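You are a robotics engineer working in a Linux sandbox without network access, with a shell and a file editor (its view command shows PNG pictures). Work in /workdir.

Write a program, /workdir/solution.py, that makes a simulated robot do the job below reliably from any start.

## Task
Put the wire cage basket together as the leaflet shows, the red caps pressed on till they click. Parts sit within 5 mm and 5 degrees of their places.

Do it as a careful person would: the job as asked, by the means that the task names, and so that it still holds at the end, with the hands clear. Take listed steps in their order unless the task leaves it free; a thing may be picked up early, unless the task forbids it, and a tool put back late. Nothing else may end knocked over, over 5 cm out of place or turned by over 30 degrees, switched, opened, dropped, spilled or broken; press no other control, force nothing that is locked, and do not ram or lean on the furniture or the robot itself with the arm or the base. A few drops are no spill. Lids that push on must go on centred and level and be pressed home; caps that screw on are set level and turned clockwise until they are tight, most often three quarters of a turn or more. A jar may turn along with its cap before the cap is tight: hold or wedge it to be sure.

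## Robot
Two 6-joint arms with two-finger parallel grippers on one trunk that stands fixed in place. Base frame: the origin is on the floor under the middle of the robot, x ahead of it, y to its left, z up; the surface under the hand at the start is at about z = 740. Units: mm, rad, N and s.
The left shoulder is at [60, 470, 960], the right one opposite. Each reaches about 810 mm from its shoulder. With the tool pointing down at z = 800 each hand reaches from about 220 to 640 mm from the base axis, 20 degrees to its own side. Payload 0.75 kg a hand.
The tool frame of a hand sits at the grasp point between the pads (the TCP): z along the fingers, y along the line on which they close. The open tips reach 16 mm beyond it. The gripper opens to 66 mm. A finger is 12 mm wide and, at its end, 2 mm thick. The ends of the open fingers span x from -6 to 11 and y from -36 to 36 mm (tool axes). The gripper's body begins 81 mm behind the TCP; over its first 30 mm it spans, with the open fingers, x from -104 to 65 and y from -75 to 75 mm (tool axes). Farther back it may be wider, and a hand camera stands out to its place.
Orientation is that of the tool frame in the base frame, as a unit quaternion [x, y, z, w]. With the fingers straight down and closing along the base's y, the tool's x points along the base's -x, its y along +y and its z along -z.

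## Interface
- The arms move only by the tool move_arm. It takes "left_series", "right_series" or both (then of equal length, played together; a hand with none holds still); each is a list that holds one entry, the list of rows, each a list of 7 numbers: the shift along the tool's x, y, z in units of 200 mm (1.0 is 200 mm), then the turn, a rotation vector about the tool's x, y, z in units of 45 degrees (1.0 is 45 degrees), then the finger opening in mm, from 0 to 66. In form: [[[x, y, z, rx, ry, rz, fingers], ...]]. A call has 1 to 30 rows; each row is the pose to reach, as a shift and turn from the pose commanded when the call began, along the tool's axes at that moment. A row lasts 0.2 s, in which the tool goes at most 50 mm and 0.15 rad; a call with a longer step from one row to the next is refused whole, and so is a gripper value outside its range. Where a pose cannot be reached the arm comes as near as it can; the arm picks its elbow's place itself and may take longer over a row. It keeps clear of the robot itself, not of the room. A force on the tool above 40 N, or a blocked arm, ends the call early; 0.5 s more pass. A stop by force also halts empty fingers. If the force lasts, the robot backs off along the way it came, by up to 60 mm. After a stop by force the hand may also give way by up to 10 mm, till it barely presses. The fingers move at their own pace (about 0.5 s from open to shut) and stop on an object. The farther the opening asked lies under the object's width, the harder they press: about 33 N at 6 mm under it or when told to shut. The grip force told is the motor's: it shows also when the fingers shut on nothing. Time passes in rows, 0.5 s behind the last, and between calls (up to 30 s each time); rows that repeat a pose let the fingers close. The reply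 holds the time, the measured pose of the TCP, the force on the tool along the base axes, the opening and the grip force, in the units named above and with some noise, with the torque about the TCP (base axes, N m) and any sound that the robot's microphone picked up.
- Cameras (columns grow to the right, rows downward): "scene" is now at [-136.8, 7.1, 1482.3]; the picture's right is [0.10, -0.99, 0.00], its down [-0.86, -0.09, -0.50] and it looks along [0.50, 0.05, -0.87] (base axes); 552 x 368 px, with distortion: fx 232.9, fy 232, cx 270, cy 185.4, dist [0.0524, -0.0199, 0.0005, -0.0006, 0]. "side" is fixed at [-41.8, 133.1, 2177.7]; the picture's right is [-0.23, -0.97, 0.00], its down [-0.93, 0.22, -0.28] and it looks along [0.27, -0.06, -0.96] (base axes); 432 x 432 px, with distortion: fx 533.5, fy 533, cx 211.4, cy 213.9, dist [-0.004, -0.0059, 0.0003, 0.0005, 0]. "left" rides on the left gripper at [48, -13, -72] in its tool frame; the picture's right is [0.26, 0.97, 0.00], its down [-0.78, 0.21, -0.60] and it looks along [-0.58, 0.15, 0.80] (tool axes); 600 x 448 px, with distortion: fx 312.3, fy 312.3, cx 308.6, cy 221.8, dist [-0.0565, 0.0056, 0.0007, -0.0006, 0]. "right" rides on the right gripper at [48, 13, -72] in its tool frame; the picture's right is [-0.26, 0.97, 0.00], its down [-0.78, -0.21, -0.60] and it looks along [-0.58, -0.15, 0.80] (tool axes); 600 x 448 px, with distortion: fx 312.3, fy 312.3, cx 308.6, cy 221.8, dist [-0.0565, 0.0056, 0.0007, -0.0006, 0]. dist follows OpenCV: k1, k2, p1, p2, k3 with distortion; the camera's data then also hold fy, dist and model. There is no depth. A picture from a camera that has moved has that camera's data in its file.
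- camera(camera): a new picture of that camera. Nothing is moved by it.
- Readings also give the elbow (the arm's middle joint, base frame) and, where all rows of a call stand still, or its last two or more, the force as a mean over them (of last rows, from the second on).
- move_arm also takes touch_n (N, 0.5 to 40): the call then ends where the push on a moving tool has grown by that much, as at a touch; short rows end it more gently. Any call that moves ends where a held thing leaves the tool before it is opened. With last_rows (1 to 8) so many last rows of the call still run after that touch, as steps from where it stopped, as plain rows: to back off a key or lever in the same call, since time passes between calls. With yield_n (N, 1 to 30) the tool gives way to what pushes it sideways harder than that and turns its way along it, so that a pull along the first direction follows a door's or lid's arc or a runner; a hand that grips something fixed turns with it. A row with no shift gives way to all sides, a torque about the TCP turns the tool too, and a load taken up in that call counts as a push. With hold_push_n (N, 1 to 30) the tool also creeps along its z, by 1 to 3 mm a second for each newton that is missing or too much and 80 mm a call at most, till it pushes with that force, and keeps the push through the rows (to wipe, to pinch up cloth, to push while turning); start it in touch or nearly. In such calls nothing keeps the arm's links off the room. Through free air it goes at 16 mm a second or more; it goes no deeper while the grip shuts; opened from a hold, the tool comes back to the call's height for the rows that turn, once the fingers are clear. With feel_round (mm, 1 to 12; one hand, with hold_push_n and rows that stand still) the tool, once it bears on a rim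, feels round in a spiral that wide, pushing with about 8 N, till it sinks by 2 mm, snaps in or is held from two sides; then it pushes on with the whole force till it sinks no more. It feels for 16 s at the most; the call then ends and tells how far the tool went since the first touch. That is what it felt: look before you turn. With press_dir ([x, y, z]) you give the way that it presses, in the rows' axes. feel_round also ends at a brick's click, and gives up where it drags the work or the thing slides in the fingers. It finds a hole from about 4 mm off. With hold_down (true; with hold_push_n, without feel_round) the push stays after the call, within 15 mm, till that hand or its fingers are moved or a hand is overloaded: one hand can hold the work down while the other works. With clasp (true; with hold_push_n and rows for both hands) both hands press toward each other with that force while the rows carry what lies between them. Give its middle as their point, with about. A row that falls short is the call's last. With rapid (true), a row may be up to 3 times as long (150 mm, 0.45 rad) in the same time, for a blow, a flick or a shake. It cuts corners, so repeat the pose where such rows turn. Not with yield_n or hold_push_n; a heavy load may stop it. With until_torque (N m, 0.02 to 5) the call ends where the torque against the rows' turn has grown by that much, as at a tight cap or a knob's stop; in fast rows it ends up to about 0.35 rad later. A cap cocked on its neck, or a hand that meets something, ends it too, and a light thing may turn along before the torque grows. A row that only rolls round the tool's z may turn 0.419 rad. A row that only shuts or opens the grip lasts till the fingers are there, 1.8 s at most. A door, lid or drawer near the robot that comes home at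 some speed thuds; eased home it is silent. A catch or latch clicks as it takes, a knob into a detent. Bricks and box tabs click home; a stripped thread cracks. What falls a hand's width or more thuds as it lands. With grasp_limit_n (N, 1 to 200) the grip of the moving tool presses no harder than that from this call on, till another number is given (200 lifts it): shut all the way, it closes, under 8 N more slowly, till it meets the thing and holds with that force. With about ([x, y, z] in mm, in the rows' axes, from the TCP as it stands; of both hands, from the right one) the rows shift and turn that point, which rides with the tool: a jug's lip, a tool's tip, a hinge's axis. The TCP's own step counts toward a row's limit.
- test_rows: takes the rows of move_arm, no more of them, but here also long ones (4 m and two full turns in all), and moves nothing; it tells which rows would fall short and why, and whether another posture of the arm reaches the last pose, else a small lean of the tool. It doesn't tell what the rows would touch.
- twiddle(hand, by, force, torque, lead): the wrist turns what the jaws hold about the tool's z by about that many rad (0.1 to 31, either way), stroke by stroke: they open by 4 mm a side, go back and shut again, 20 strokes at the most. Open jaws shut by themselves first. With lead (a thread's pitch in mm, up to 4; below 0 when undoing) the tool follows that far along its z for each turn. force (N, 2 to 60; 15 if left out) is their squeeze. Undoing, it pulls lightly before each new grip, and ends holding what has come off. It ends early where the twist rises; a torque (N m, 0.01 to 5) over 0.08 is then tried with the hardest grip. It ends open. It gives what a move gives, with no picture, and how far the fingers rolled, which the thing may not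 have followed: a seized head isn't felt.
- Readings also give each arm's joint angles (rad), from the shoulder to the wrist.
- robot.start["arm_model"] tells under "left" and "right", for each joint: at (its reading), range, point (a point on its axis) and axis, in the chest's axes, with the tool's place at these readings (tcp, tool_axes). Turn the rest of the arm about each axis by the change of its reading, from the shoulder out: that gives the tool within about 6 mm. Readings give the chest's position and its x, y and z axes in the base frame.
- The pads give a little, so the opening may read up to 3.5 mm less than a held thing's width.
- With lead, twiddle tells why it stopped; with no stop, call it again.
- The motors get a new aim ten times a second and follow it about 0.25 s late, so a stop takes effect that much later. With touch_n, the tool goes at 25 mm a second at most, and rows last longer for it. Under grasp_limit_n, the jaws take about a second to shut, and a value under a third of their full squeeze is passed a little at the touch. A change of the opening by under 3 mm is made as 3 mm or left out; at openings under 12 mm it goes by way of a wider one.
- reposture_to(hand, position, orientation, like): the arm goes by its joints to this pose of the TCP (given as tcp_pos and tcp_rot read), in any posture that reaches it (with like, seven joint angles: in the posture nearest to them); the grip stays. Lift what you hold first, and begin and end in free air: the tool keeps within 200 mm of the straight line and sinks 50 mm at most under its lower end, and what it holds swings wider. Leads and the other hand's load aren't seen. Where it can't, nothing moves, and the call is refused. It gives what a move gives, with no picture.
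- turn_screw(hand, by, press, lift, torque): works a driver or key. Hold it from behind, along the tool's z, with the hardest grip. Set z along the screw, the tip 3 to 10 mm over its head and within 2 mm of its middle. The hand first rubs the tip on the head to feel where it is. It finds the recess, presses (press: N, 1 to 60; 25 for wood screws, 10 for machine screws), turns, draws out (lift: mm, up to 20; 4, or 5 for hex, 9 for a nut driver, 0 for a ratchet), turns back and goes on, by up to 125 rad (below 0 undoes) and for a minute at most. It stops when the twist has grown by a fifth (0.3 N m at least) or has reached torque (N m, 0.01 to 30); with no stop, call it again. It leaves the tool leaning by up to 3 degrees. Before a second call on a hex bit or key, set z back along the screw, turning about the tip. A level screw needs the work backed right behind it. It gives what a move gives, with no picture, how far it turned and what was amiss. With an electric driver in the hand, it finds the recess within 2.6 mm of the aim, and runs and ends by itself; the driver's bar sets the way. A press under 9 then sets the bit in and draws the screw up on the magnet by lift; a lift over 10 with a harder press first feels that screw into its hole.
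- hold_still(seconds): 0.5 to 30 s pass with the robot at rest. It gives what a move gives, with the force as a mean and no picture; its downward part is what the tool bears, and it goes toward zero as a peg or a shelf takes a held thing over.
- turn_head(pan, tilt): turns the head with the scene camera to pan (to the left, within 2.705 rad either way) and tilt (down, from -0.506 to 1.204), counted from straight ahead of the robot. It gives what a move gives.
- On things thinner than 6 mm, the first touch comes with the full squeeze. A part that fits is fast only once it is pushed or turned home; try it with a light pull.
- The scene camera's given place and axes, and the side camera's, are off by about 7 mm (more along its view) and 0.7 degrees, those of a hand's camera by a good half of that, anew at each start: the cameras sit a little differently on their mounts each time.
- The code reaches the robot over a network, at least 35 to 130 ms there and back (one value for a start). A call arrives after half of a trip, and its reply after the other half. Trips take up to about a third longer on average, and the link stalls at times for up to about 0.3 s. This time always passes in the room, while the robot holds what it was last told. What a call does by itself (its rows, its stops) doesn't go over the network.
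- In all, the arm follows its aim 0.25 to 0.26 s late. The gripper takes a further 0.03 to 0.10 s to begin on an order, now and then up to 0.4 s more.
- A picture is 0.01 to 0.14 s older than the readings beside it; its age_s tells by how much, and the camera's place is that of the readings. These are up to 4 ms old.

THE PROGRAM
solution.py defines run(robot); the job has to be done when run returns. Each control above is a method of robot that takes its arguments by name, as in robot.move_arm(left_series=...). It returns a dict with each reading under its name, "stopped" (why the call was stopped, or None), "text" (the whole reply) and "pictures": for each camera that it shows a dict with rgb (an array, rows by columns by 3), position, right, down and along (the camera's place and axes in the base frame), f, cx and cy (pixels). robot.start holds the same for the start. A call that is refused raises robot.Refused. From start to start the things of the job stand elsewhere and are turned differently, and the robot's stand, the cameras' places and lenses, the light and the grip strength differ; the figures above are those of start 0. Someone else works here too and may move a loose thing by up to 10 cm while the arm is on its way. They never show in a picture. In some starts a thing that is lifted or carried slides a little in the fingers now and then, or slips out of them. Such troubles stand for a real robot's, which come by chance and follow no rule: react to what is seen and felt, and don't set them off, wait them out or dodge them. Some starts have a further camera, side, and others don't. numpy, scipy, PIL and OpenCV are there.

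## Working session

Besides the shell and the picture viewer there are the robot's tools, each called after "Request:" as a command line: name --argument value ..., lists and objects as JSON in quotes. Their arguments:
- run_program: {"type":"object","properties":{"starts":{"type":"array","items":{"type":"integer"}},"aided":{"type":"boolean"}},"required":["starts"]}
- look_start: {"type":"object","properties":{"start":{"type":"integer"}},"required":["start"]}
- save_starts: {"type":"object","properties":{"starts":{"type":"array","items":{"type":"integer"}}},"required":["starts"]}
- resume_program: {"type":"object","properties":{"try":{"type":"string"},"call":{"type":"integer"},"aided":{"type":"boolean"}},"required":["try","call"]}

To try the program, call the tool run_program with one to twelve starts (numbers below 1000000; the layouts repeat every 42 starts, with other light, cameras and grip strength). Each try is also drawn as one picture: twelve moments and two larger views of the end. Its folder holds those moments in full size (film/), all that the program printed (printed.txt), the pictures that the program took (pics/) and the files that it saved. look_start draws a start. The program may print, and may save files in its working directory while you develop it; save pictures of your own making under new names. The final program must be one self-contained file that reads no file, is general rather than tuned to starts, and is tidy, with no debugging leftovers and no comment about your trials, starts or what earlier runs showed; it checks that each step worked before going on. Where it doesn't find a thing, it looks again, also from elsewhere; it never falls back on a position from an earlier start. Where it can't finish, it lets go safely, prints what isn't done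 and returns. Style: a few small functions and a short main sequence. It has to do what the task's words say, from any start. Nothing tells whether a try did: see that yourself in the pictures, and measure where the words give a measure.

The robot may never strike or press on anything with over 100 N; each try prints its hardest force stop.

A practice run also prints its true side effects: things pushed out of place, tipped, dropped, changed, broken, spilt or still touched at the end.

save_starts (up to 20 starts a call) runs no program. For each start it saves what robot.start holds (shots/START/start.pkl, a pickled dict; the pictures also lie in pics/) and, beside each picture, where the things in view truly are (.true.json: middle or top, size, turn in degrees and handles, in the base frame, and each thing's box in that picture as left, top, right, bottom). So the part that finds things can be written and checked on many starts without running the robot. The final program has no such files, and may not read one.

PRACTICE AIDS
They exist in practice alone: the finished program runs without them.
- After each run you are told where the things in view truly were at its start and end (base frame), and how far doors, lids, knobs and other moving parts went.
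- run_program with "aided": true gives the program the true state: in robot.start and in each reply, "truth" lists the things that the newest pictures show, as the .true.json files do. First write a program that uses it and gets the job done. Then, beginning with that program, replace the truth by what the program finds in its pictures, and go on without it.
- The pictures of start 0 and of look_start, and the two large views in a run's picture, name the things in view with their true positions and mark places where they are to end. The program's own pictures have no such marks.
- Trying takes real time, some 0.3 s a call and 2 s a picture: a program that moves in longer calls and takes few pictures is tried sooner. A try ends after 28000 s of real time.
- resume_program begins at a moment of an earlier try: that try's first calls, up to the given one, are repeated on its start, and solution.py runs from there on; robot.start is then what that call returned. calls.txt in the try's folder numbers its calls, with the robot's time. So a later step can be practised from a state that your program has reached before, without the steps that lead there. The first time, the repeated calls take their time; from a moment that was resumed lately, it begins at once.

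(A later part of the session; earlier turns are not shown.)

```bash
cd /workdir; ls -la . dev dev/src runs
```

```text
.:
total 68
drwxr-xr-x  7 agent agent  4096 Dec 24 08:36 .
drwxr-xr-x 22 root  root   4096 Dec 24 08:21 ..
drwxr-xr-x  3 agent agent  4096 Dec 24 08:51 dev
drwxr-xr-x  2 agent agent  4096 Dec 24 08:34 pics
drwxr-xr-x 11 agent agent  4096 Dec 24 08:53 runs
drwxr-xr-x 42 agent agent  4096 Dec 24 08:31 shots
-rw-r--r--  1 agent agent 33048 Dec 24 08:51 solution.py
drwxr-xr-x  3 agent agent  4096 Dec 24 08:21 start0

dev:
total 144
drwxr-xr-x 3 agent agent  4096 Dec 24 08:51 .
drwxr-xr-x 7 agent agent  4096 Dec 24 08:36 ..
-rw-r--r-- 1 agent agent  3780 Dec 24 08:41 base0.py
-rw-r--r-- 1 agent agent   453 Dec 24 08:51 build.py
-rw-r--r-- 1 agent agent  2536 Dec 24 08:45 d1.py
-rw-r--r-- 1 agent agent  1616 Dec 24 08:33 ex2.py
-rw-r--r-- 1 agent agent  1904 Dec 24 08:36 ex3.py
-rw-r--r-- 1 agent agent  2271 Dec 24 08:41 ex4.py
-rw-r--r-- 1 agent agent  1812 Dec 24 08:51 ex5.py
-rw-r--r-- 1 agent agent  1794 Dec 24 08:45 f1.py
-rw-r--r-- 1 agent agent  1928 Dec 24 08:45 f2.py
-rw-r--r-- 1 agent agent  4197 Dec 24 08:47 g2.py
-rw-r--r-- 1 agent agent  1198 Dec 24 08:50 g3.py
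-rw-r--r-- 1 agent agent  3368 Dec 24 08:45 geo.py
-rw-r--r-- 1 agent agent  1897 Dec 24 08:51 hooks.py
-rw-r--r-- 1 agent agent  1031 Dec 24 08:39 j1.py
-rw-r--r-- 1 agent agent   659 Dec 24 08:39 j2.py
-rw-r--r-- 1 agent agent  1893 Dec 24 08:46 k1.py
-rw-r--r-- 1 agent agent   822 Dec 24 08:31 layouts.py
-rw-r--r-- 1 agent agent   709 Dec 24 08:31 mont.py
-rw-r--r-- 1 agent agent 46597 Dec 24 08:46 poses.pkl
-rw-r--r-- 1 agent agent  1597 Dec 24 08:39 reach.py
drwxr-xr-x 2 agent agent  4096 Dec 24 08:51 src
-rw-r--r-- 1 agent agent   899 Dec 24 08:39 topv.py

dev/src:
total 52
drwxr-xr-x 2 agent agent 4096 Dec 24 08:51 .
drwxr-xr-x 3 agent agent 4096 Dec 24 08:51 ..
-rw-r--r-- 1 agent agent 1522 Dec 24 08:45 00_head.py
-rw-r--r-- 1 agent agent 1316 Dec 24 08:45 10_kin.py
-rw-r--r-- 1 agent agent 2247 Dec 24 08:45 20_shape.py
-rw-r--r-- 1 agent agent 5740 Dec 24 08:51 25_things.py
-rw-r--r-- 1 agent agent 6444 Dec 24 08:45 30_view.py
-rw-r--r-- 1 agent agent 6244 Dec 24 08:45 40_filter.py
-rw-r--r-- 1 agent agent 5824 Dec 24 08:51 50_arm.py

runs:
total 44
drwxr-xr-x 11 agent agent 4096 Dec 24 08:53 .
drwxr-xr-x  7 agent agent 4096 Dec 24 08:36 ..
drwxr-xr-x  3 agent agent 4096 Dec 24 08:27 002_start1
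drwxr-xr-x  4 agent agent 4096 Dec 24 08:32 004_start0
drwxr-xr-x  4 agent agent 4096 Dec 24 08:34 005_start0
drwxr-xr-x  4 agent agent 4096 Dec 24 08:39 006_start0
drwxr-xr-x  4 agent agent 4096 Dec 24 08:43 007_start0
drwxr-xr-x  4 agent agent 4096 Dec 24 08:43 007_start10
drwxr-xr-x  4 agent agent 4096 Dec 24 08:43 007_start6
drwxr-xr-x  4 agent agent 4096 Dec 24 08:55 008_start17
drwxr-xr-x  4 agent agent 4096 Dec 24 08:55 008_start2
```

```bash
cd /workdir/dev; for f in src/00_head.py src/10_kin.py src/20_shape.py src/25_things.py; do echo "#### $f"; cat $f; done
```

```text
#### src/00_head.py
"""Puts the wire cage basket together: posts, divider, short panels, long panels, caps."""
import itertools

import cv2
import numpy as np
from scipy.ndimage import maximum_filter1d
from scipy.spatial import ConvexHull
from scipy.spatial.transform import Rotation

TABLE = 740.0
DEG = np.pi / 180


# ---------------------------------------------------------------- poses (4 x 4 matrices, mm and rad)

def shift(x=0.0, y=0.0, z=0.0):
    pose = np.eye(4)
    pose[:3, 3] = x, y, z
    return pose


def turn(axis, angle):
    i, j = {'x': (1, 2), 'y': (2, 0), 'z': (0, 1)}[axis]
    pose = np.eye(4)
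    pose[i, i] = pose[j, j] = np.cos(angle)
    pose[j, i], pose[i, j] = np.sin(angle), -np.sin(angle)
    return pose


def make_pose(axes, place):
    pose = shift(*place)
    pose[:3, :3] = axes
    return pose


def inverse(pose):
    return make_pose(pose[:3, :3].T, -pose[:3, 3] @ pose[:3, :3])


def from_step(step):
    return make_pose(cv2.Rodrigues(np.array(step[3:], float))[0], step[:3])


def to_step(pose):
    return np.r_[pose[:3, 3], Rotation.from_matrix(pose[:3, :3]).as_rotvec()]


def apply(pose, points):
    return np.asarray(points) @ pose[:3, :3].T + pose[:3, 3]


def unit(vectors):
    return vectors / (np.linalg.norm(vectors, axis=-1, keepdims=True) + 1e-12)


def twists(pose):
    """The base-frame motions (v, w) that go with shifts along and turns about a pose's own axes."""
    axes = pose[:3, :3]
    return np.block([[axes, np.cross(pose[:3, 3], axes.T).T], [np.zeros((3, 3)), axes]])

#### src/10_kin.py

# ---------------------------------------------------------------- arm kinematics

UPPER_ARM, FOREARM, HAND = np.hypot(300, 60), 300.0, 199.8
CRANK = np.arctan2(60, 300)
JOINT_AXES = 'zyyzyz'


def joint_frames(shoulder, q):
    """The frames of the six joints, and last the tool's."""
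    frames, pose = [], shift(*shoulder)
    for axis, angle, length in zip(JOINT_AXES, q + [0, CRANK, -CRANK, 0, 0, 0], (0, UPPER_ARM, FOREARM, 0, 0, HAND)):
        frames.append(pose @ turn(axis, angle))
        pose = frames[-1] @ shift(z=length)
    return frames + [pose]


def joints_for(shoulder, tool):
    """The joint angles that reach a tool pose, elbow up; out of reach, those of the stretched arm."""
    wrist = tool[:3, 3] - HAND * tool[:3, 2] - shoulder
    bend = np.arccos(np.clip((wrist @ wrist - UPPER_ARM ** 2 - FOREARM ** 2) / (2 * UPPER_ARM * FOREARM), -1, 1))
    heading = np.arctan2(wrist[1], wrist[0])
    lean = (np.arctan2(np.hypot(*wrist[:2]), wrist[2])
            - np.arctan2(FOREARM * np.sin(bend), UPPER_ARM + FOREARM * np.cos(bend)))
    rest = (turn('z', heading) @ turn('y', lean + bend)).T @ tool
    return np.array([heading, lean - CRANK, bend + CRANK, np.arctan2(rest[1, 2], rest[0, 2]),
                     np.arccos(np.clip(rest[2, 2], -1, 1)), np.arctan2(rest[2, 1], -rest[2, 0])])

#### src/20_shape.py

# ---------------------------------------------------------------- shapes of the things

ANY, BLACK, DARKER, LIGHTER, RED, WIRE = range(6)   # how the inside of an outline differs from its background


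def rectangle(x0, x1, y0, y1, z):
    return np.array([[x0, y0, z], [x1, y0, z], [x1, y1, z], [x0, y1, z]], float)


def circle(radius, z, corners=24):
    angles = np.arange(corners) * 2 * np.pi / corners
    return np.c_[radius * np.cos(angles), radius * np.sin(angles), np.full(corners, z)]


class Shape:
    """Edges to look for and convex solids that hide what lies behind them, in a thing's own frame.

    An edge is a row: its two ends, a vector across each face that meets there, its tone and its radius.
    """

    def __init__(self):
        self.edges, self.solids = np.zeros((0, 14)), []

    def _add(self, a, b, across, other_across, tone, radius=0.0):
        self.edges = np.r_[self.edges, np.c_[a, b, across, other_across, np.tile([tone, radius], (len(a), 1))]]

    def solid(self, *rings, tone=ANY):
        corners = np.concatenate(rings)
        middle = corners.mean(0)
        planes = np.unique(ConvexHull(corners).equations.round(5), axis=0)
        self.solids.append((planes, middle, np.linalg.norm(corners - middle, axis=1).max()))
        if tone is None:
            return self
        mids = [(ring + np.roll(ring, -1, 0)) / 2 for ring in rings]
        mids = [2 * mids[0].mean(0) - mids[0], *mids, 2 * mids[-1].mean(0) - mids[-1]]
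        for k, ring in enumerate(rings):
            self._add(ring, np.roll(ring, -1, 0), mids[k] - mids[k + 1], mids[k + 2] - mids[k + 1], tone)
        for low, high in zip(rings, rings[1:]):
            mid = (low + high) / 2
            self._add(low, high, np.roll(mid, 1, 0) - mid, np.roll(mid, -1, 0) - mid, tone)
        return self

    def box(self, x0, x1, y0, y1, z0, z1, tone=ANY):
        return self.solid(rectangle(x0, x1, y0, y1, z0), rectangle(x0, x1, y0, y1, z1), tone=tone)

    def patch(self, ring, tone):
        across = 2 * ring.mean(0) - ring - np.roll(ring, -1, 0)
        self._add(ring, np.roll(ring, -1, 0), across, across, tone)

    def wire(self, a, b, radius):
        self._add([a], [b], np.zeros((1, 3)), np.zeros((1, 3)), WIRE, radius)

#### src/25_things.py

DECK_TOP, CLIP_TOP, TENON, POST_TOP, STUD_TOP, CAP_TOP = 32.0, 68.0, 22.0, 147.0, 155.0, 18.0
SOCKET_X, SOCKET_Y = 128.0, 88.0
CORNERS = list(itertools.product((-1, 1), repeat=2))
PAD = shift(2.5, 0, 7)   # the middle of the pads in the tool frame


class Kind:
    """A sort of thing: its shapes from near and far, and its bulk as boxes (x0, x1, y0, y1, z0, z1)."""

    def __init__(self, name, near, bulk, far=None, width=0, twins=2, grasps=()):
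        self.name, self.near, self.far, self.width, self.grasps = name, near, far or near, width, grasps
        self.bulk = np.reshape(bulk, (-1, 3, 2)).astype(float)
        self.middle = self.bulk[0].mean(1)
        self.twins = [turn('z', 2 * np.pi * k / twins) for k in range(twins)]
        self.points = box_points(self.bulk[0], 14)

    def shape_from(self, mm_per_pixel):
        return self.near if mm_per_pixel < 1.7 else self.far


def box_points(box, spacing):
    """Points all over the surface of a box."""
    box = np.reshape(box, (3, 2))
    grid = np.array(list(itertools.product(*(np.linspace(a, b, int((b - a) / spacing) + 2) for a, b in box))))
    return grid[np.any(grid[:, :, None] == box, axis=(1, 2))]


def grasp_at(point, yaw, tilt, roll=0):
    """The tool's pose on a part: the pads at a point, leaning by tilt about the line on which they close."""
    return shift(*point) @ turn('z', yaw * DEG) @ turn('x', roll * DEG) @ turn('y', np.pi - tilt * DEG) @ inverse(PAD)


def deck_kind():
    shape = Shape().box(-150, 150, -110, 110, 0, DECK_TOP, BLACK)
    for sx, sy in CORNERS:
        shape.patch(rectangle(-8.2, 8.2, -8.2, 8.2, DECK_TOP) + [sx * SOCKET_X, sy * SOCKET_Y, 0], DARKER)
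        cheek = ((3.5, DECK_TOP), (3.5, 59), (7.3, CLIP_TOP))
        shape.solid(*(rectangle(x, 8.3, 59, 81, z) * [sx, sy, 1] for x, z in cheek), tone=DARKER)
    for x in (-95, -70, -45, 45, 70, 95):
        shape.patch(rectangle(x - 5.7, x + 5.7, -59.9, 59.9, DECK_TOP + 0.8), LIGHTER)
    return Kind('deck', shape, [(-150, 150, -110, 110, 0, DECK_TOP), (-9, 9, 59, 81, 0, CLIP_TOP), (-9, 9, -81, -59, 0, CLIP_TOP)])


def post_kind():
    near = Shape().box(-6, 6, -6, 6, TENON, POST_TOP).box(-6.5, 6.5, -6.5, 6.5, 0, TENON + 1)
    near.solid(circle(3.8, POST_TOP, 8), circle(3.8, STUD_TOP, 8), tone=None)
    for sx, sy in CORNERS:
        near.solid(*(rectangle(w, 14, w, 14, z) * [sx, sy, 1] for w, z in ((3.65, TENON), (3.65, 140), (6.1, POST_TOP))))
    far = Shape().box(-14, 14, -14, 14, TENON, POST_TOP).box(-6.5, 6.5, -6.5, 6.5, 0, TENON + 1)
    grasps = [(grasp_at((0, 0, 125), yaw, tilt), (abs(tilt - 10) / 30) ** 2)
              for yaw in range(0, 360, 90) for tilt in range(-60, 81, 10)]
    return Kind('post', near, (-14, 14, -14, 14, 0, STUD_TOP), far, 28, 4, grasps)


def panel_kind(name, length, height, cells):
    shape, end, top = Shape().box(-26, 26, -3, 3, height - 31, height), length / 2 - 2.5, height - 2.5
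    for k, x in enumerate(np.linspace(-end, end, cells + 1)):
        shape.wire((x, 0, 9), (x, 0, height - 9), 1.5 if k % cells else 2.5)
    for k, z in enumerate(np.linspace(2.5, top, 4)):
        shape.wire((6 - end, 0, z), (end - 6, 0, z), 1.5 if k % 3 else 2.5)
    grasps = [(grasp_at((0, 0, height - 17), yaw, tilt), (tilt / 30) ** 2) for yaw in (0, 180) for tilt in range(-40, 61, 5)]
    return Kind(name, shape, (-length / 2, length / 2, -3, 3, 0, height), None, 6, 2, grasps)


def cap_kind():
    shape = Shape().solid(circle(17.4, 0), circle(17.4, 16.3), tone=RED)
    grasps = [(grasp_at((0, 0, 12), yaw, tilt), (tilt / 30) ** 2) for yaw in range(0, 360, 15) for tilt in range(-20, 61, 10)]
    return Kind('cap', shape, (-17, 17, -17, 17, 0, CAP_TOP), None, 35, 24, grasps)


def leaflet_kind():
    shape, sheet = Shape(), shift(0, 0, 5.5) @ turn('x', 60 * DEG)
    shape.patch(apply(sheet, rectangle(-210, 210, 0, 300, 0)), ANY)
    shape.patch(apply(sheet, rectangle(106, 197, 31, 97, 0)), BLACK)
    shape.patch(apply(sheet, [(-197, 187, 0), (-166, 215, 0), (-105, 191, 0), (-138, 164, 0)]), BLACK)
    return Kind('leaflet', shape, [(-215, 215, z * 0.57 - 5, 195, 0, z + 55) for z in range(0, 260, 54)])


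def finger_shape(width, outline=False):
    """The fingers at an opening: with the edges that the hand's camera sees, or as a screen only."""
    shape, tip = Shape(), np.array([[-2.5, 0, 16.5], [7.55, 0, 16.55], [7.55, 1.55, 16.55], [-2.5, 1.55, 16.5]])
    root = ([[-26.1, 6.55, -49.5], [18.6, 1.55, -19.5], [14.55, 17.85, -19.5], [-20.2, 19.95, -49.5]] if outline
            else [[-31, 6.5, -62], [19, 1.5, -20], [21, 32, -50], [-31, 30, -62]])
    knuckle = ((11, -31), (22, -36), (26, -43), (28, -52), (25, -80), (11, -80))
    for side in (-1, 1):
        def placed(ring):
            return (np.array(ring) + [0, width / 2, 0]) * [1, side, 1]
        shape.solid(placed(tip), placed(root), tone=BLACK if outline else None)
        shape.edges = np.r_[shape.edges[:-8], shape.edges[-4:]]
        shape.solid(*(placed([(x, y, z) for x, z in knuckle]) for y in (4, 29)), tone=None)
    return shape


DECK, POST, CAP, LEAFLET = deck_kind(), post_kind(), cap_kind(), leaflet_kind()
DIVIDER = panel_kind('divider', 156, 96, 5)
SHORT, LONG = panel_kind('short panel', 162, 123, 5), panel_kind('long panel', 242, 123, 8)
STAND = Kind('post stand', Shape().box(-62, 62, -66, 66, 0, 30, DARKER), (-62, 62, -66, 66, 0, 30))
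RACK_SLOTS = list(zip((DIVIDER, SHORT, SHORT, LONG, LONG), range(-130, 131, 65)))
RACK_CLIPS = [(x - 12, x + 12, y - 9, y + 9, 0, 50) for kind, y in RACK_SLOTS for x in kind.bulk[0, 0] * 0.94]
RACK = Kind('panel rack', Shape().box(-127, 127, -145, 145, 0, 12, DARKER), [(-127, 127, -145, 145, 0, 12)] + RACK_CLIPS)
for clip in RACK_CLIPS:
    RACK.near.box(*clip, tone=None)
```

```bash
cd /workdir/dev; for f in src/30_view.py src/40_filter.py src/50_arm.py; do echo "#### $f"; cat $f; done
```

```text
#### src/30_view.py

# ---------------------------------------------------------------- pictures

class View:
    """One picture with its lens."""

    def __init__(self, picture):
        self.image = cv2.GaussianBlur(picture['rgb'].astype(np.float32), (0, 0), 0.7)
        self.size = np.array(self.image.shape[1::-1])
        self.focal = np.array([picture['f'], picture.get('fy', picture['f'])])
        self.centre = np.array([picture['cx'], picture['cy']])
        self.dist = picture.get('dist', np.zeros(5))
        axes = np.array([picture['right'], picture['down'], picture['along']]).T
        self.told = make_pose(Rotation.from_matrix(axes).as_matrix(), picture['position'])
        self.grain = max(0.4, np.median(np.abs(np.diff(self.image.mean(2), axis=1))))

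    def project(self, points):
        """Pixels of points given in the camera's frame."""
        x, y = np.moveaxis(points[..., :2] / np.maximum(points[..., 2:], 1), -1, 0)
        k1, k2, p1, p2, k3 = self.dist
        r2 = np.minimum(x * x + y * y, 3)
        scale = 1 + r2 * (k1 + r2 * (k2 + r2 * k3)) + 2 * p1 * y + 2 * p2 * x
        return np.stack([x * scale + p2 * r2, y * scale + p1 * r2], -1) * self.focal + self.centre

    def shows(self, pixels, margin=4):
        return np.all((pixels > margin) & (pixels < self.size - 1 - margin), axis=-1)

    def colours(self, pixels):
        return cv2.remap(self.image, pixels.astype(np.float32), None, cv2.INTER_LINEAR, borderMode=cv2.BORDER_REPLICATE)


def edge_samples(view, shape, pose):
    """Points along the edges that a shape may show, given its pose in the camera's frame."""
    a, b = apply(pose, shape.edges[:, :3]), apply(pose, shape.edges[:, 3:6])
    for near, far in ((a, b), (b, a)):
        cut = (near[:, 2] < 15) & (far[:, 2] > 15)
        near[cut] += (far - near)[cut] * (15 - near[cut, 2:]) / (far - near)[cut, 2:]
    length = np.linalg.norm(view.project(a) - view.project(b), axis=1) * (a[:, 2] > 14)
    count = np.ceil(np.minimum(length, 2000) / 7).astype(int)
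    edge = np.repeat(np.arange(len(a)), count)
    share = (np.arange(len(edge)) - np.repeat(np.cumsum(count) - count, count) + 0.5) / count[edge]
    share = share * a[edge, 2] / (share * a[edge, 2] + (1 - share) * b[edge, 2])
    point = a[edge] + share[:, None] * (b - a)[edge]
    pixel = view.project(point)
    normal = unit(view.project(point + 0.1 * unit(b - a)[edge]) - pixel)[:, ::-1] * [-1, 1]
    first, second = (np.sum((view.project(point + shape.edges[edge, k:k + 3] @ pose[:3, :3].T / 100) - pixel)
                            * normal, axis=1) * 100 for k in (6, 9))
    normal *= np.where(first + second > 0, -1, 1)[:, None]
    tone, radius = shape.edges[edge, 12:].T
    outline = (first * second >= 0) | (np.minimum(abs(first), abs(second)) < 0.3)
    sharp = np.sum(unit(shape.edges[:, 6:9]) * unit(shape.edges[:, 9:12]), axis=1)[edge] > -0.9
    half_width = radius * view.focal[0] / point[:, 2]
    clear = np.where(outline, np.maximum(abs(first), abs(second)) > 2.5 * sharp,
                     sharp & (np.minimum(abs(first), abs(second)) > 3))
    keep = np.where(tone == WIRE, half_width > 0.45, clear) & view.shows(pixel)
    return select(dict(edge=edge, share=share, point=point, pixel=pixel, normal=normal, half_width=half_width,
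                       tone=np.where(outline, tone, ANY), weight=np.minimum(1, length[edge] / 7)), keep)


def select(samples, keep):
    return {key: values[keep] for key, values in samples.items()}


def hidden(points, shape, pose, grow=-0.15):
    """Which points (camera frame) lie behind a shape's solids."""
    result = np.zeros(len(points), bool)
    eye, rays = inverse(pose)[:3, 3], points @ pose[:3, :3]
    directions = unit(rays)
    for planes, middle, radius in shape.solids:
        offset = middle - eye
        near = np.flatnonzero(offset @ offset - np.maximum(directions @ offset, 0) ** 2 < (radius + 2 * abs(grow)) ** 2)
        if len(near):
            rate = rays[near] @ planes[:, :3].T + 1e-9
            meet = -(planes[:, :3] @ eye + planes[:, 3] - grow) / rate
            enter, leave = np.where(rate < 0, meet, 0).max(1), np.where(rate > 0, meet, 1).min(1)
            result[near[np.maximum(enter, 0) < np.minimum(leave, 1)]] = True
    return result


def edge_response(view, samples, reach):
    """How much the picture looks like each sample's edge, pixel by pixel along the sample's normal."""
    half = np.clip(samples['half_width'], 1.2, 14)
    pad = int(half.max()) + 2
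    steps = np.arange(-reach - pad, reach + pad + 1)
    line = samples['pixel'][:, None] + steps[:, None] * samples['normal'][:, None]
    along = samples['normal'][:, None, ::-1] * [-1, 1]
    slope = np.gradient(sum(view.colours(line + k * along) for k in (-2.4, -0.8, 0.8, 2.4)) / 4, axis=1)
    grey, tone = slope.mean(2), samples['tone'][:, None]
    columns = np.arange(len(steps), dtype=np.float32)
    rows = np.repeat(np.arange(len(grey), dtype=np.float32)[:, None], len(steps), 1)
    rise, fall = (cv2.remap(np.maximum(side * grey, 0), (columns + side * half[:, None]).astype(np.float32), rows,
                            cv2.INTER_CUBIC).clip(0) for side in (1, -1))
    response = np.select([tone == BLACK, tone == DARKER, tone == LIGHTER, tone == RED, tone == WIRE],
                         [grey / 2, grey * 1.5, -grey * 1.5, slope @ np.float32([-0.6, 0.3, 0.3]), np.sqrt(rise * fall) / 1.5],
                         np.hypot(grey, 0.3 * (slope[..., 0] - slope[..., 2])))
    return response[:, pad:-pad] / view.grain


def nearest_edges(response):
    """For each pixel along each normal: the offset of the nearest clear edge, and how sure that edge is."""
    left, right = np.roll(response, 1, 1), np.roll(response, -1, 1)
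    peak = (response > left) & (response >= right) & (response > np.maximum(2, 0.35 * maximum_filter1d(response, 9)))
    peak[:, [0, -1]] = False
    columns, last = np.arange(response.shape[1]), response.shape[1] - 1
    before = np.maximum.accumulate(np.where(peak, columns, -999), axis=1)
    after = np.minimum.accumulate(np.where(peak, columns, 999)[:, ::-1], axis=1)[:, ::-1]
    nearest = np.where(columns - before <= after - columns, before, after).clip(0, last)
    offset = columns - last / 2 + 0.5 * (right - left) / np.where(peak, 2 * response - left - right, 1e9)
    sure = peak * response ** 2 / (response ** 2 + 12)
    return np.take_along_axis(offset, nearest, 1), np.take_along_axis(sure, nearest, 1)

#### src/40_filter.py

# ---------------------------------------------------------------- what is known, and how well

class Belief:
    """A Kalman filter over small corrections to every pose in the room, the arms' and cameras' included."""

    def __init__(self):
        self.mean, self.cov = np.zeros(0), np.zeros((0, 0))
        self.random = np.random.default_rng(0)

    def add(self, spread):
        slots = np.arange(len(spread)) + len(self.mean)
        self.mean, self.cov = np.pad(self.mean, (0, len(spread))), np.pad(self.cov, (0, len(spread)))
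        self.fade(slots, 0, spread)
        return slots

    def fade(self, slots, keep, spread):
        """Keeps only a share of what is known about some corrections, and adds new doubt."""
        self.mean[slots] *= keep
        self.cov[:, slots] *= keep
        self.cov[slots] *= np.reshape(keep, (-1, 1))
        self.cov[slots, slots] += np.square(spread)

    def visible(self, view, camera, things, screens):
        """The edge samples that a camera should see, with the pixels that each moves per unit of each correction."""
        eye, eye_motion = camera.locate()
        batches, placed = [], []
        for number, thing in enumerate(things):
            pose, motion = thing.locate()
            pose = inverse(eye) @ pose
            shape = thing.kind.shape_from(np.linalg.norm(pose[:3, 3]) / view.focal[0])
            batch = edge_samples(view, shape, pose)
            point, normal = batch['point'], batch['normal']
            pull = np.c_[normal, -np.sum(normal * point[:, :2], 1) / point[:, 2]] * view.focal[0] / point[:, 2:]
            batch['rate'] = np.c_[pull, np.cross(point, pull)] @ (twists(inverse(eye)) @ (motion - eye_motion))
            batch['thing'] = np.full(len(point), number)
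            batches.append(batch)
            placed.append((shape, pose, -0.15))
        samples = {key: np.concatenate([batch[key] for batch in batches]) for key in batches[0]}
        placed += [(shape, inverse(eye) @ pose, grow) for shape, pose, grow in screens]
        return select(samples, ~np.any([hidden(samples['point'], *entry) for entry in placed], axis=0))

    def observe(self, view, camera, things, screens):
        """Fits the things' edges to a picture. Gives, for each thing, its samples in view and the share that fit."""
        values, vectors = np.linalg.eigh(self.cov)
        root, prior = vectors * np.sqrt(values.clip(0)), self.mean.copy()
        place = np.zeros(len(prior))
        for stage in range(3):
            samples = self.visible(view, camera, things, screens)
            if len(samples['edge']) < 8:
                self.mean = prior
                return {thing: (0, 0.0) for thing in things}
            rate = samples['rate'] @ root
            doubt = np.linalg.norm(rate, axis=1).max() * (1, 0.25, 0)[stage]
            edges = nearest_edges(edge_response(view, samples, int(min(5 + 3 * doubt, 70))))
            place, fit, weight = self._match(samples, rate, edges, place, (1, 0.25, 0)[stage] * (doubt > 1))
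            self.mean = prior + root @ place
        self.cov = root @ np.linalg.solve(np.eye(len(prior)) + rate.T @ (rate * weight[:, None]), root.T)
        self.last = samples, edges, fit, weight  # DEV
        seen = np.bincount(samples['thing'], samples['weight'], len(things))
        found = np.bincount(samples['thing'], samples['weight'] * fit, len(things))
        return {thing: (seen[k], found[k] / max(seen[k], 1)) for k, thing in enumerate(things)}

    def _match(self, samples, rate, edges, start, scatter):
        """Draws many guesses to the picture's nearest edges and keeps the one that fits best."""
        group = samples['thing'] * 1000 + samples['edge']
        crowd = np.bincount(group)[group]
        noise2 = 0.4 ** 2 + (70 / samples['point'][:, 2]) ** 2
        trust = samples['weight'] / noise2 / (1 + crowd / 3)
        values, basis = np.linalg.eigh(rate.T @ (rate * trust[:, None]))
        basis = basis[:, values >= min(0.02, values[-1])]
        gain, origin = rate @ basis, start @ basis
        guesses = origin + scatter * self.random.normal(size=(120 if scatter else 1, len(origin)))
        guesses[0] = origin
        offset, sure = edges
        reach = offset.shape[1] // 2
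        for width, kept in ((5, 120), (4, 120), (3, 60), (2, 30), (1.5, 12), (1, 6), (0.8, 3), (0.8, 1))[0 if scatter else 4:]:
            moved = (guesses - origin) @ gain.T
            at = np.arange(len(gain)), np.rint(moved + reach).astype(int).clip(0, 2 * reach)
            fit = sure[at] * np.exp(-0.5 * (offset[at] - moved) ** 2 / (width ** 2 + noise2))
            best = np.argsort(0.5 * np.sum(guesses ** 2, 1) - fit @ (samples['weight'] / np.sqrt(1 + crowd / 8)))[:kept]
            fit, aims = fit[best], offset[at][best] + gain @ origin
            guesses = np.array([np.linalg.solve(np.eye(len(origin)) + (gain.T * weight) @ gain, (weight * aim) @ gain)
                                for weight, aim in zip(fit * trust, aims)])
        return start + basis @ (guesses[0] - origin), fit[0], fit[0] * trust


def doubt_of(mm, degrees):
    return np.r_[np.broadcast_to(mm, 3), np.broadcast_to(degrees, 3) * DEG]


class Frame:
    """A pose on a parent frame (or in the room), with a correction that the belief keeps."""

    def __init__(self, belief, parent, local, doubt, kind=None):
        self.belief, self.parent, self.local, self.kind = belief, parent, local, kind
        self.slots = belief.add(doubt)

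    @property
    def pose(self):
        return (self.parent.pose if self.parent else np.eye(4)) @ self.on_parent

    @property
    def on_parent(self):
        return self.local @ from_step(self.belief.mean[self.slots])

    def locate(self):
        """The pose, and its motion per unit of each of the belief's corrections."""
        pose, motion = self.parent.locate() if self.parent else (np.eye(4), np.zeros((6, len(self.belief.mean))))
        pose = pose @ self.on_parent
        motion[:, self.slots] += twists(pose)
        return pose, motion

    def put(self, parent, local, doubt):
        self.parent, self.local = parent, local
        self.belief.fade(self.slots, 0, doubt)

    def loosen(self, doubt):
        self.belief.fade(self.slots, 1, doubt)

#### src/50_arm.py

# ---------------------------------------------------------------- the arms

OPEN = 66.0
SAG = np.array([0, 0.018, 0.007, 0, 0.004, 0])                     # a joint rests so far beyond its command
FRICTION = np.array([0.002, 0.010, 0.008, 0.003, 0.005, 0.003])    # and so far short of it in the way it last went
HAND_BULK = np.reshape([(-30, 30, -75, 75, -125, -75), (-104, 65, -30, 30, -150, -81), (30, 65, -30, 30, -90, -60),
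                        (-40, 40, -45, 45, -230, -125)], (-1, 3, 2))
LINK_BULK = ((1, (-60, 40, -45, 45, 0, UPPER_ARM + 20)), (2, (-30, 30, -45, 45, -20, FOREARM + 20)))


class Trouble(Exception):
    """A step did not go as planned."""


class Arm:
    """One arm: where it truly is, given its readings, and how to bring it somewhere."""

    def __init__(self, room, side):
        self.room, self.side, self.belief = room, side, room.belief
        self.shoulder = np.add(room.robot.start['arm_model'][side]['point'][1], np.round(room.robot.start['chest position']))
        self.base = Frame(self.belief, None, shift(*self.shoulder), doubt_of(5, 0.3))
        self.offsets = self.belief.add(np.array([0.7, 0.7, 0.7, 1.6, 1.6, 3]) * DEG)
        self.play = self.belief.add(np.full(6, 0.09 * DEG))
        tool = self.tool_in(room.robot.start)
        self.q = self.aim = joints_for(self.shoulder, tool)
        self.way = np.zeros(6)
        self.opening = self.width = OPEN
        self.lens = View(room.robot.start['pictures'][side])
        self.camera = Frame(self.belief, self, inverse(tool) @ self.lens.told, doubt_of((3.5, 3.5, 6), 0.4))
        self.load = None

    def tool_in(self, reply):
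        angles = np.delete(reply[self.side + '_joint angles'], 2) * (1 if self.side == 'right' else np.array([-1, 1, 1, -1, 1, -1]))
        axes = Rotation.from_quat(reply[self.side + '_tcp_rot']).as_matrix() + joint_frames(self.shoulder, angles)[-1][:3, :3]
        return make_pose(Rotation.from_matrix(axes / 2).as_matrix(), reply[self.side + '_tcp_pos'])

    def read(self, tool):
        q = joints_for(self.shoulder, tool)
        keep = np.exp(-abs(q - self.q) / 0.15)
        self.belief.fade(self.play, keep, 0.09 * DEG * np.sqrt(1 - keep ** 2))
        self.q = q

    def frames(self, q):
        """The true frames of the joints and the tool at given readings."""
        base = self.base.pose
        return [base @ frame for frame in joint_frames((0, 0, 0), q + self.belief.mean[self.offsets] + self.belief.mean[self.play])]

    def joints_to(self, pose):
        """The readings at which the tool truly has a pose."""
        return joints_for(0, inverse(self.base.pose) @ pose) - self.belief.mean[self.offsets] - self.belief.mean[self.play]

    @property
    def pose(self):
        return self.frames(self.q)[-1]

    def locate(self):
        frames, motion = self.frames(self.q), self.base.locate()[1]
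        axes = np.array([twists(frame)[:, 3 + 'xyz'.index(axis)] for frame, axis in zip(frames, JOINT_AXES)]).T
        motion[:, self.offsets] = motion[:, self.play] = axes
        return frames[-1], motion

    def send(self, aims, opening=None, **options):
        """Commands a series of joint angles, one a row."""
        self.opening = self.opening if opening is None else opening
        for first in range(0, len(aims), 30):
            start, chunk = inverse(joint_frames(self.shoulder, self.aim)[-1]), aims[first:first + 30]
            rows = [[*(to_step(start @ joint_frames(self.shoulder, q)[-1]) / doubt_of(200, 45)).tolist(), float(self.opening)]
                    for q in chunk]
            for q in chunk:
                self.way, self.aim = np.where(abs(q - self.aim) > 5e-4, np.sign(q - self.aim), self.way), q
            reply = self.room.take(self.room.robot.move_arm(**{self.side + '_series': [rows]}, **options))
            if reply['stopped'] or 'out of reach' in reply['text']:
                self.aim = self.q - SAG
                raise Trouble(f"the {self.side} arm was stopped: {reply['stopped'] or 'out of reach'}")
        return reply

    def rows_along(self, corners, pace):
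        """Joint angles, row by row, from the present command through some corners; slow at both ends."""
        fine = np.concatenate([np.linspace(a, b, 12) for a, b in zip([self.aim, *corners], corners)])
        tools = [joint_frames(self.shoulder, q)[-1] for q in fine]
        steps = [np.linalg.norm(to_step(inverse(a) @ b).reshape(2, 3), axis=1) / (42, 0.125) for a, b in zip(tools, tools[1:])]
        time = np.r_[0, np.cumsum(np.maximum(np.max(steps, axis=1), abs(np.diff(fine, axis=0)).max(1) / 0.25))] / pace
        speed = np.r_[0.5, np.ones(max(0, int(np.ceil(time[-1] - 1.4)))), 0.6, 0.3] if time[-1] > 0.5 else np.ones(1)
        return list(np.array([np.interp(np.cumsum(speed) / speed.sum() * time[-1], time, angle) for angle in fine.T]).T)

    def follow(self, corners, opening=None, pace=1.0, rest=0):
        """Goes through some joint angles, allowing for sag and friction."""
        lead = FRICTION * np.tanh(np.diff([self.q, *corners], axis=0) / 0.02) - SAG
        rows = self.rows_along(corners + lead, pace)
        return self.send(rows + rows[-1:] * rest, opening)

    def nudge(self, pose, opening=None, rest=1):
        """One short step to a true pose, leading each joint by as much as it has been seen to need."""
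        goal = self.joints_to(pose)
        error, lead = goal - self.q, self.aim - self.q
        back = (error * self.way < 0) * np.clip(abs(error) / 0.003 - 0.3, 0, 1)
        lead = lead + back * (0.7 * FRICTION * np.sign(error) - SAG - lead)
        rows = self.rows_along([goal + np.clip(lead, -SAG - 3.5 * FRICTION, -SAG + 3.5 * FRICTION)], 0.3)
        return self.send(rows + rows[-1:] * rest, opening)

    def grip(self, opening):
        return self.send([self.aim] * 2, opening)
```

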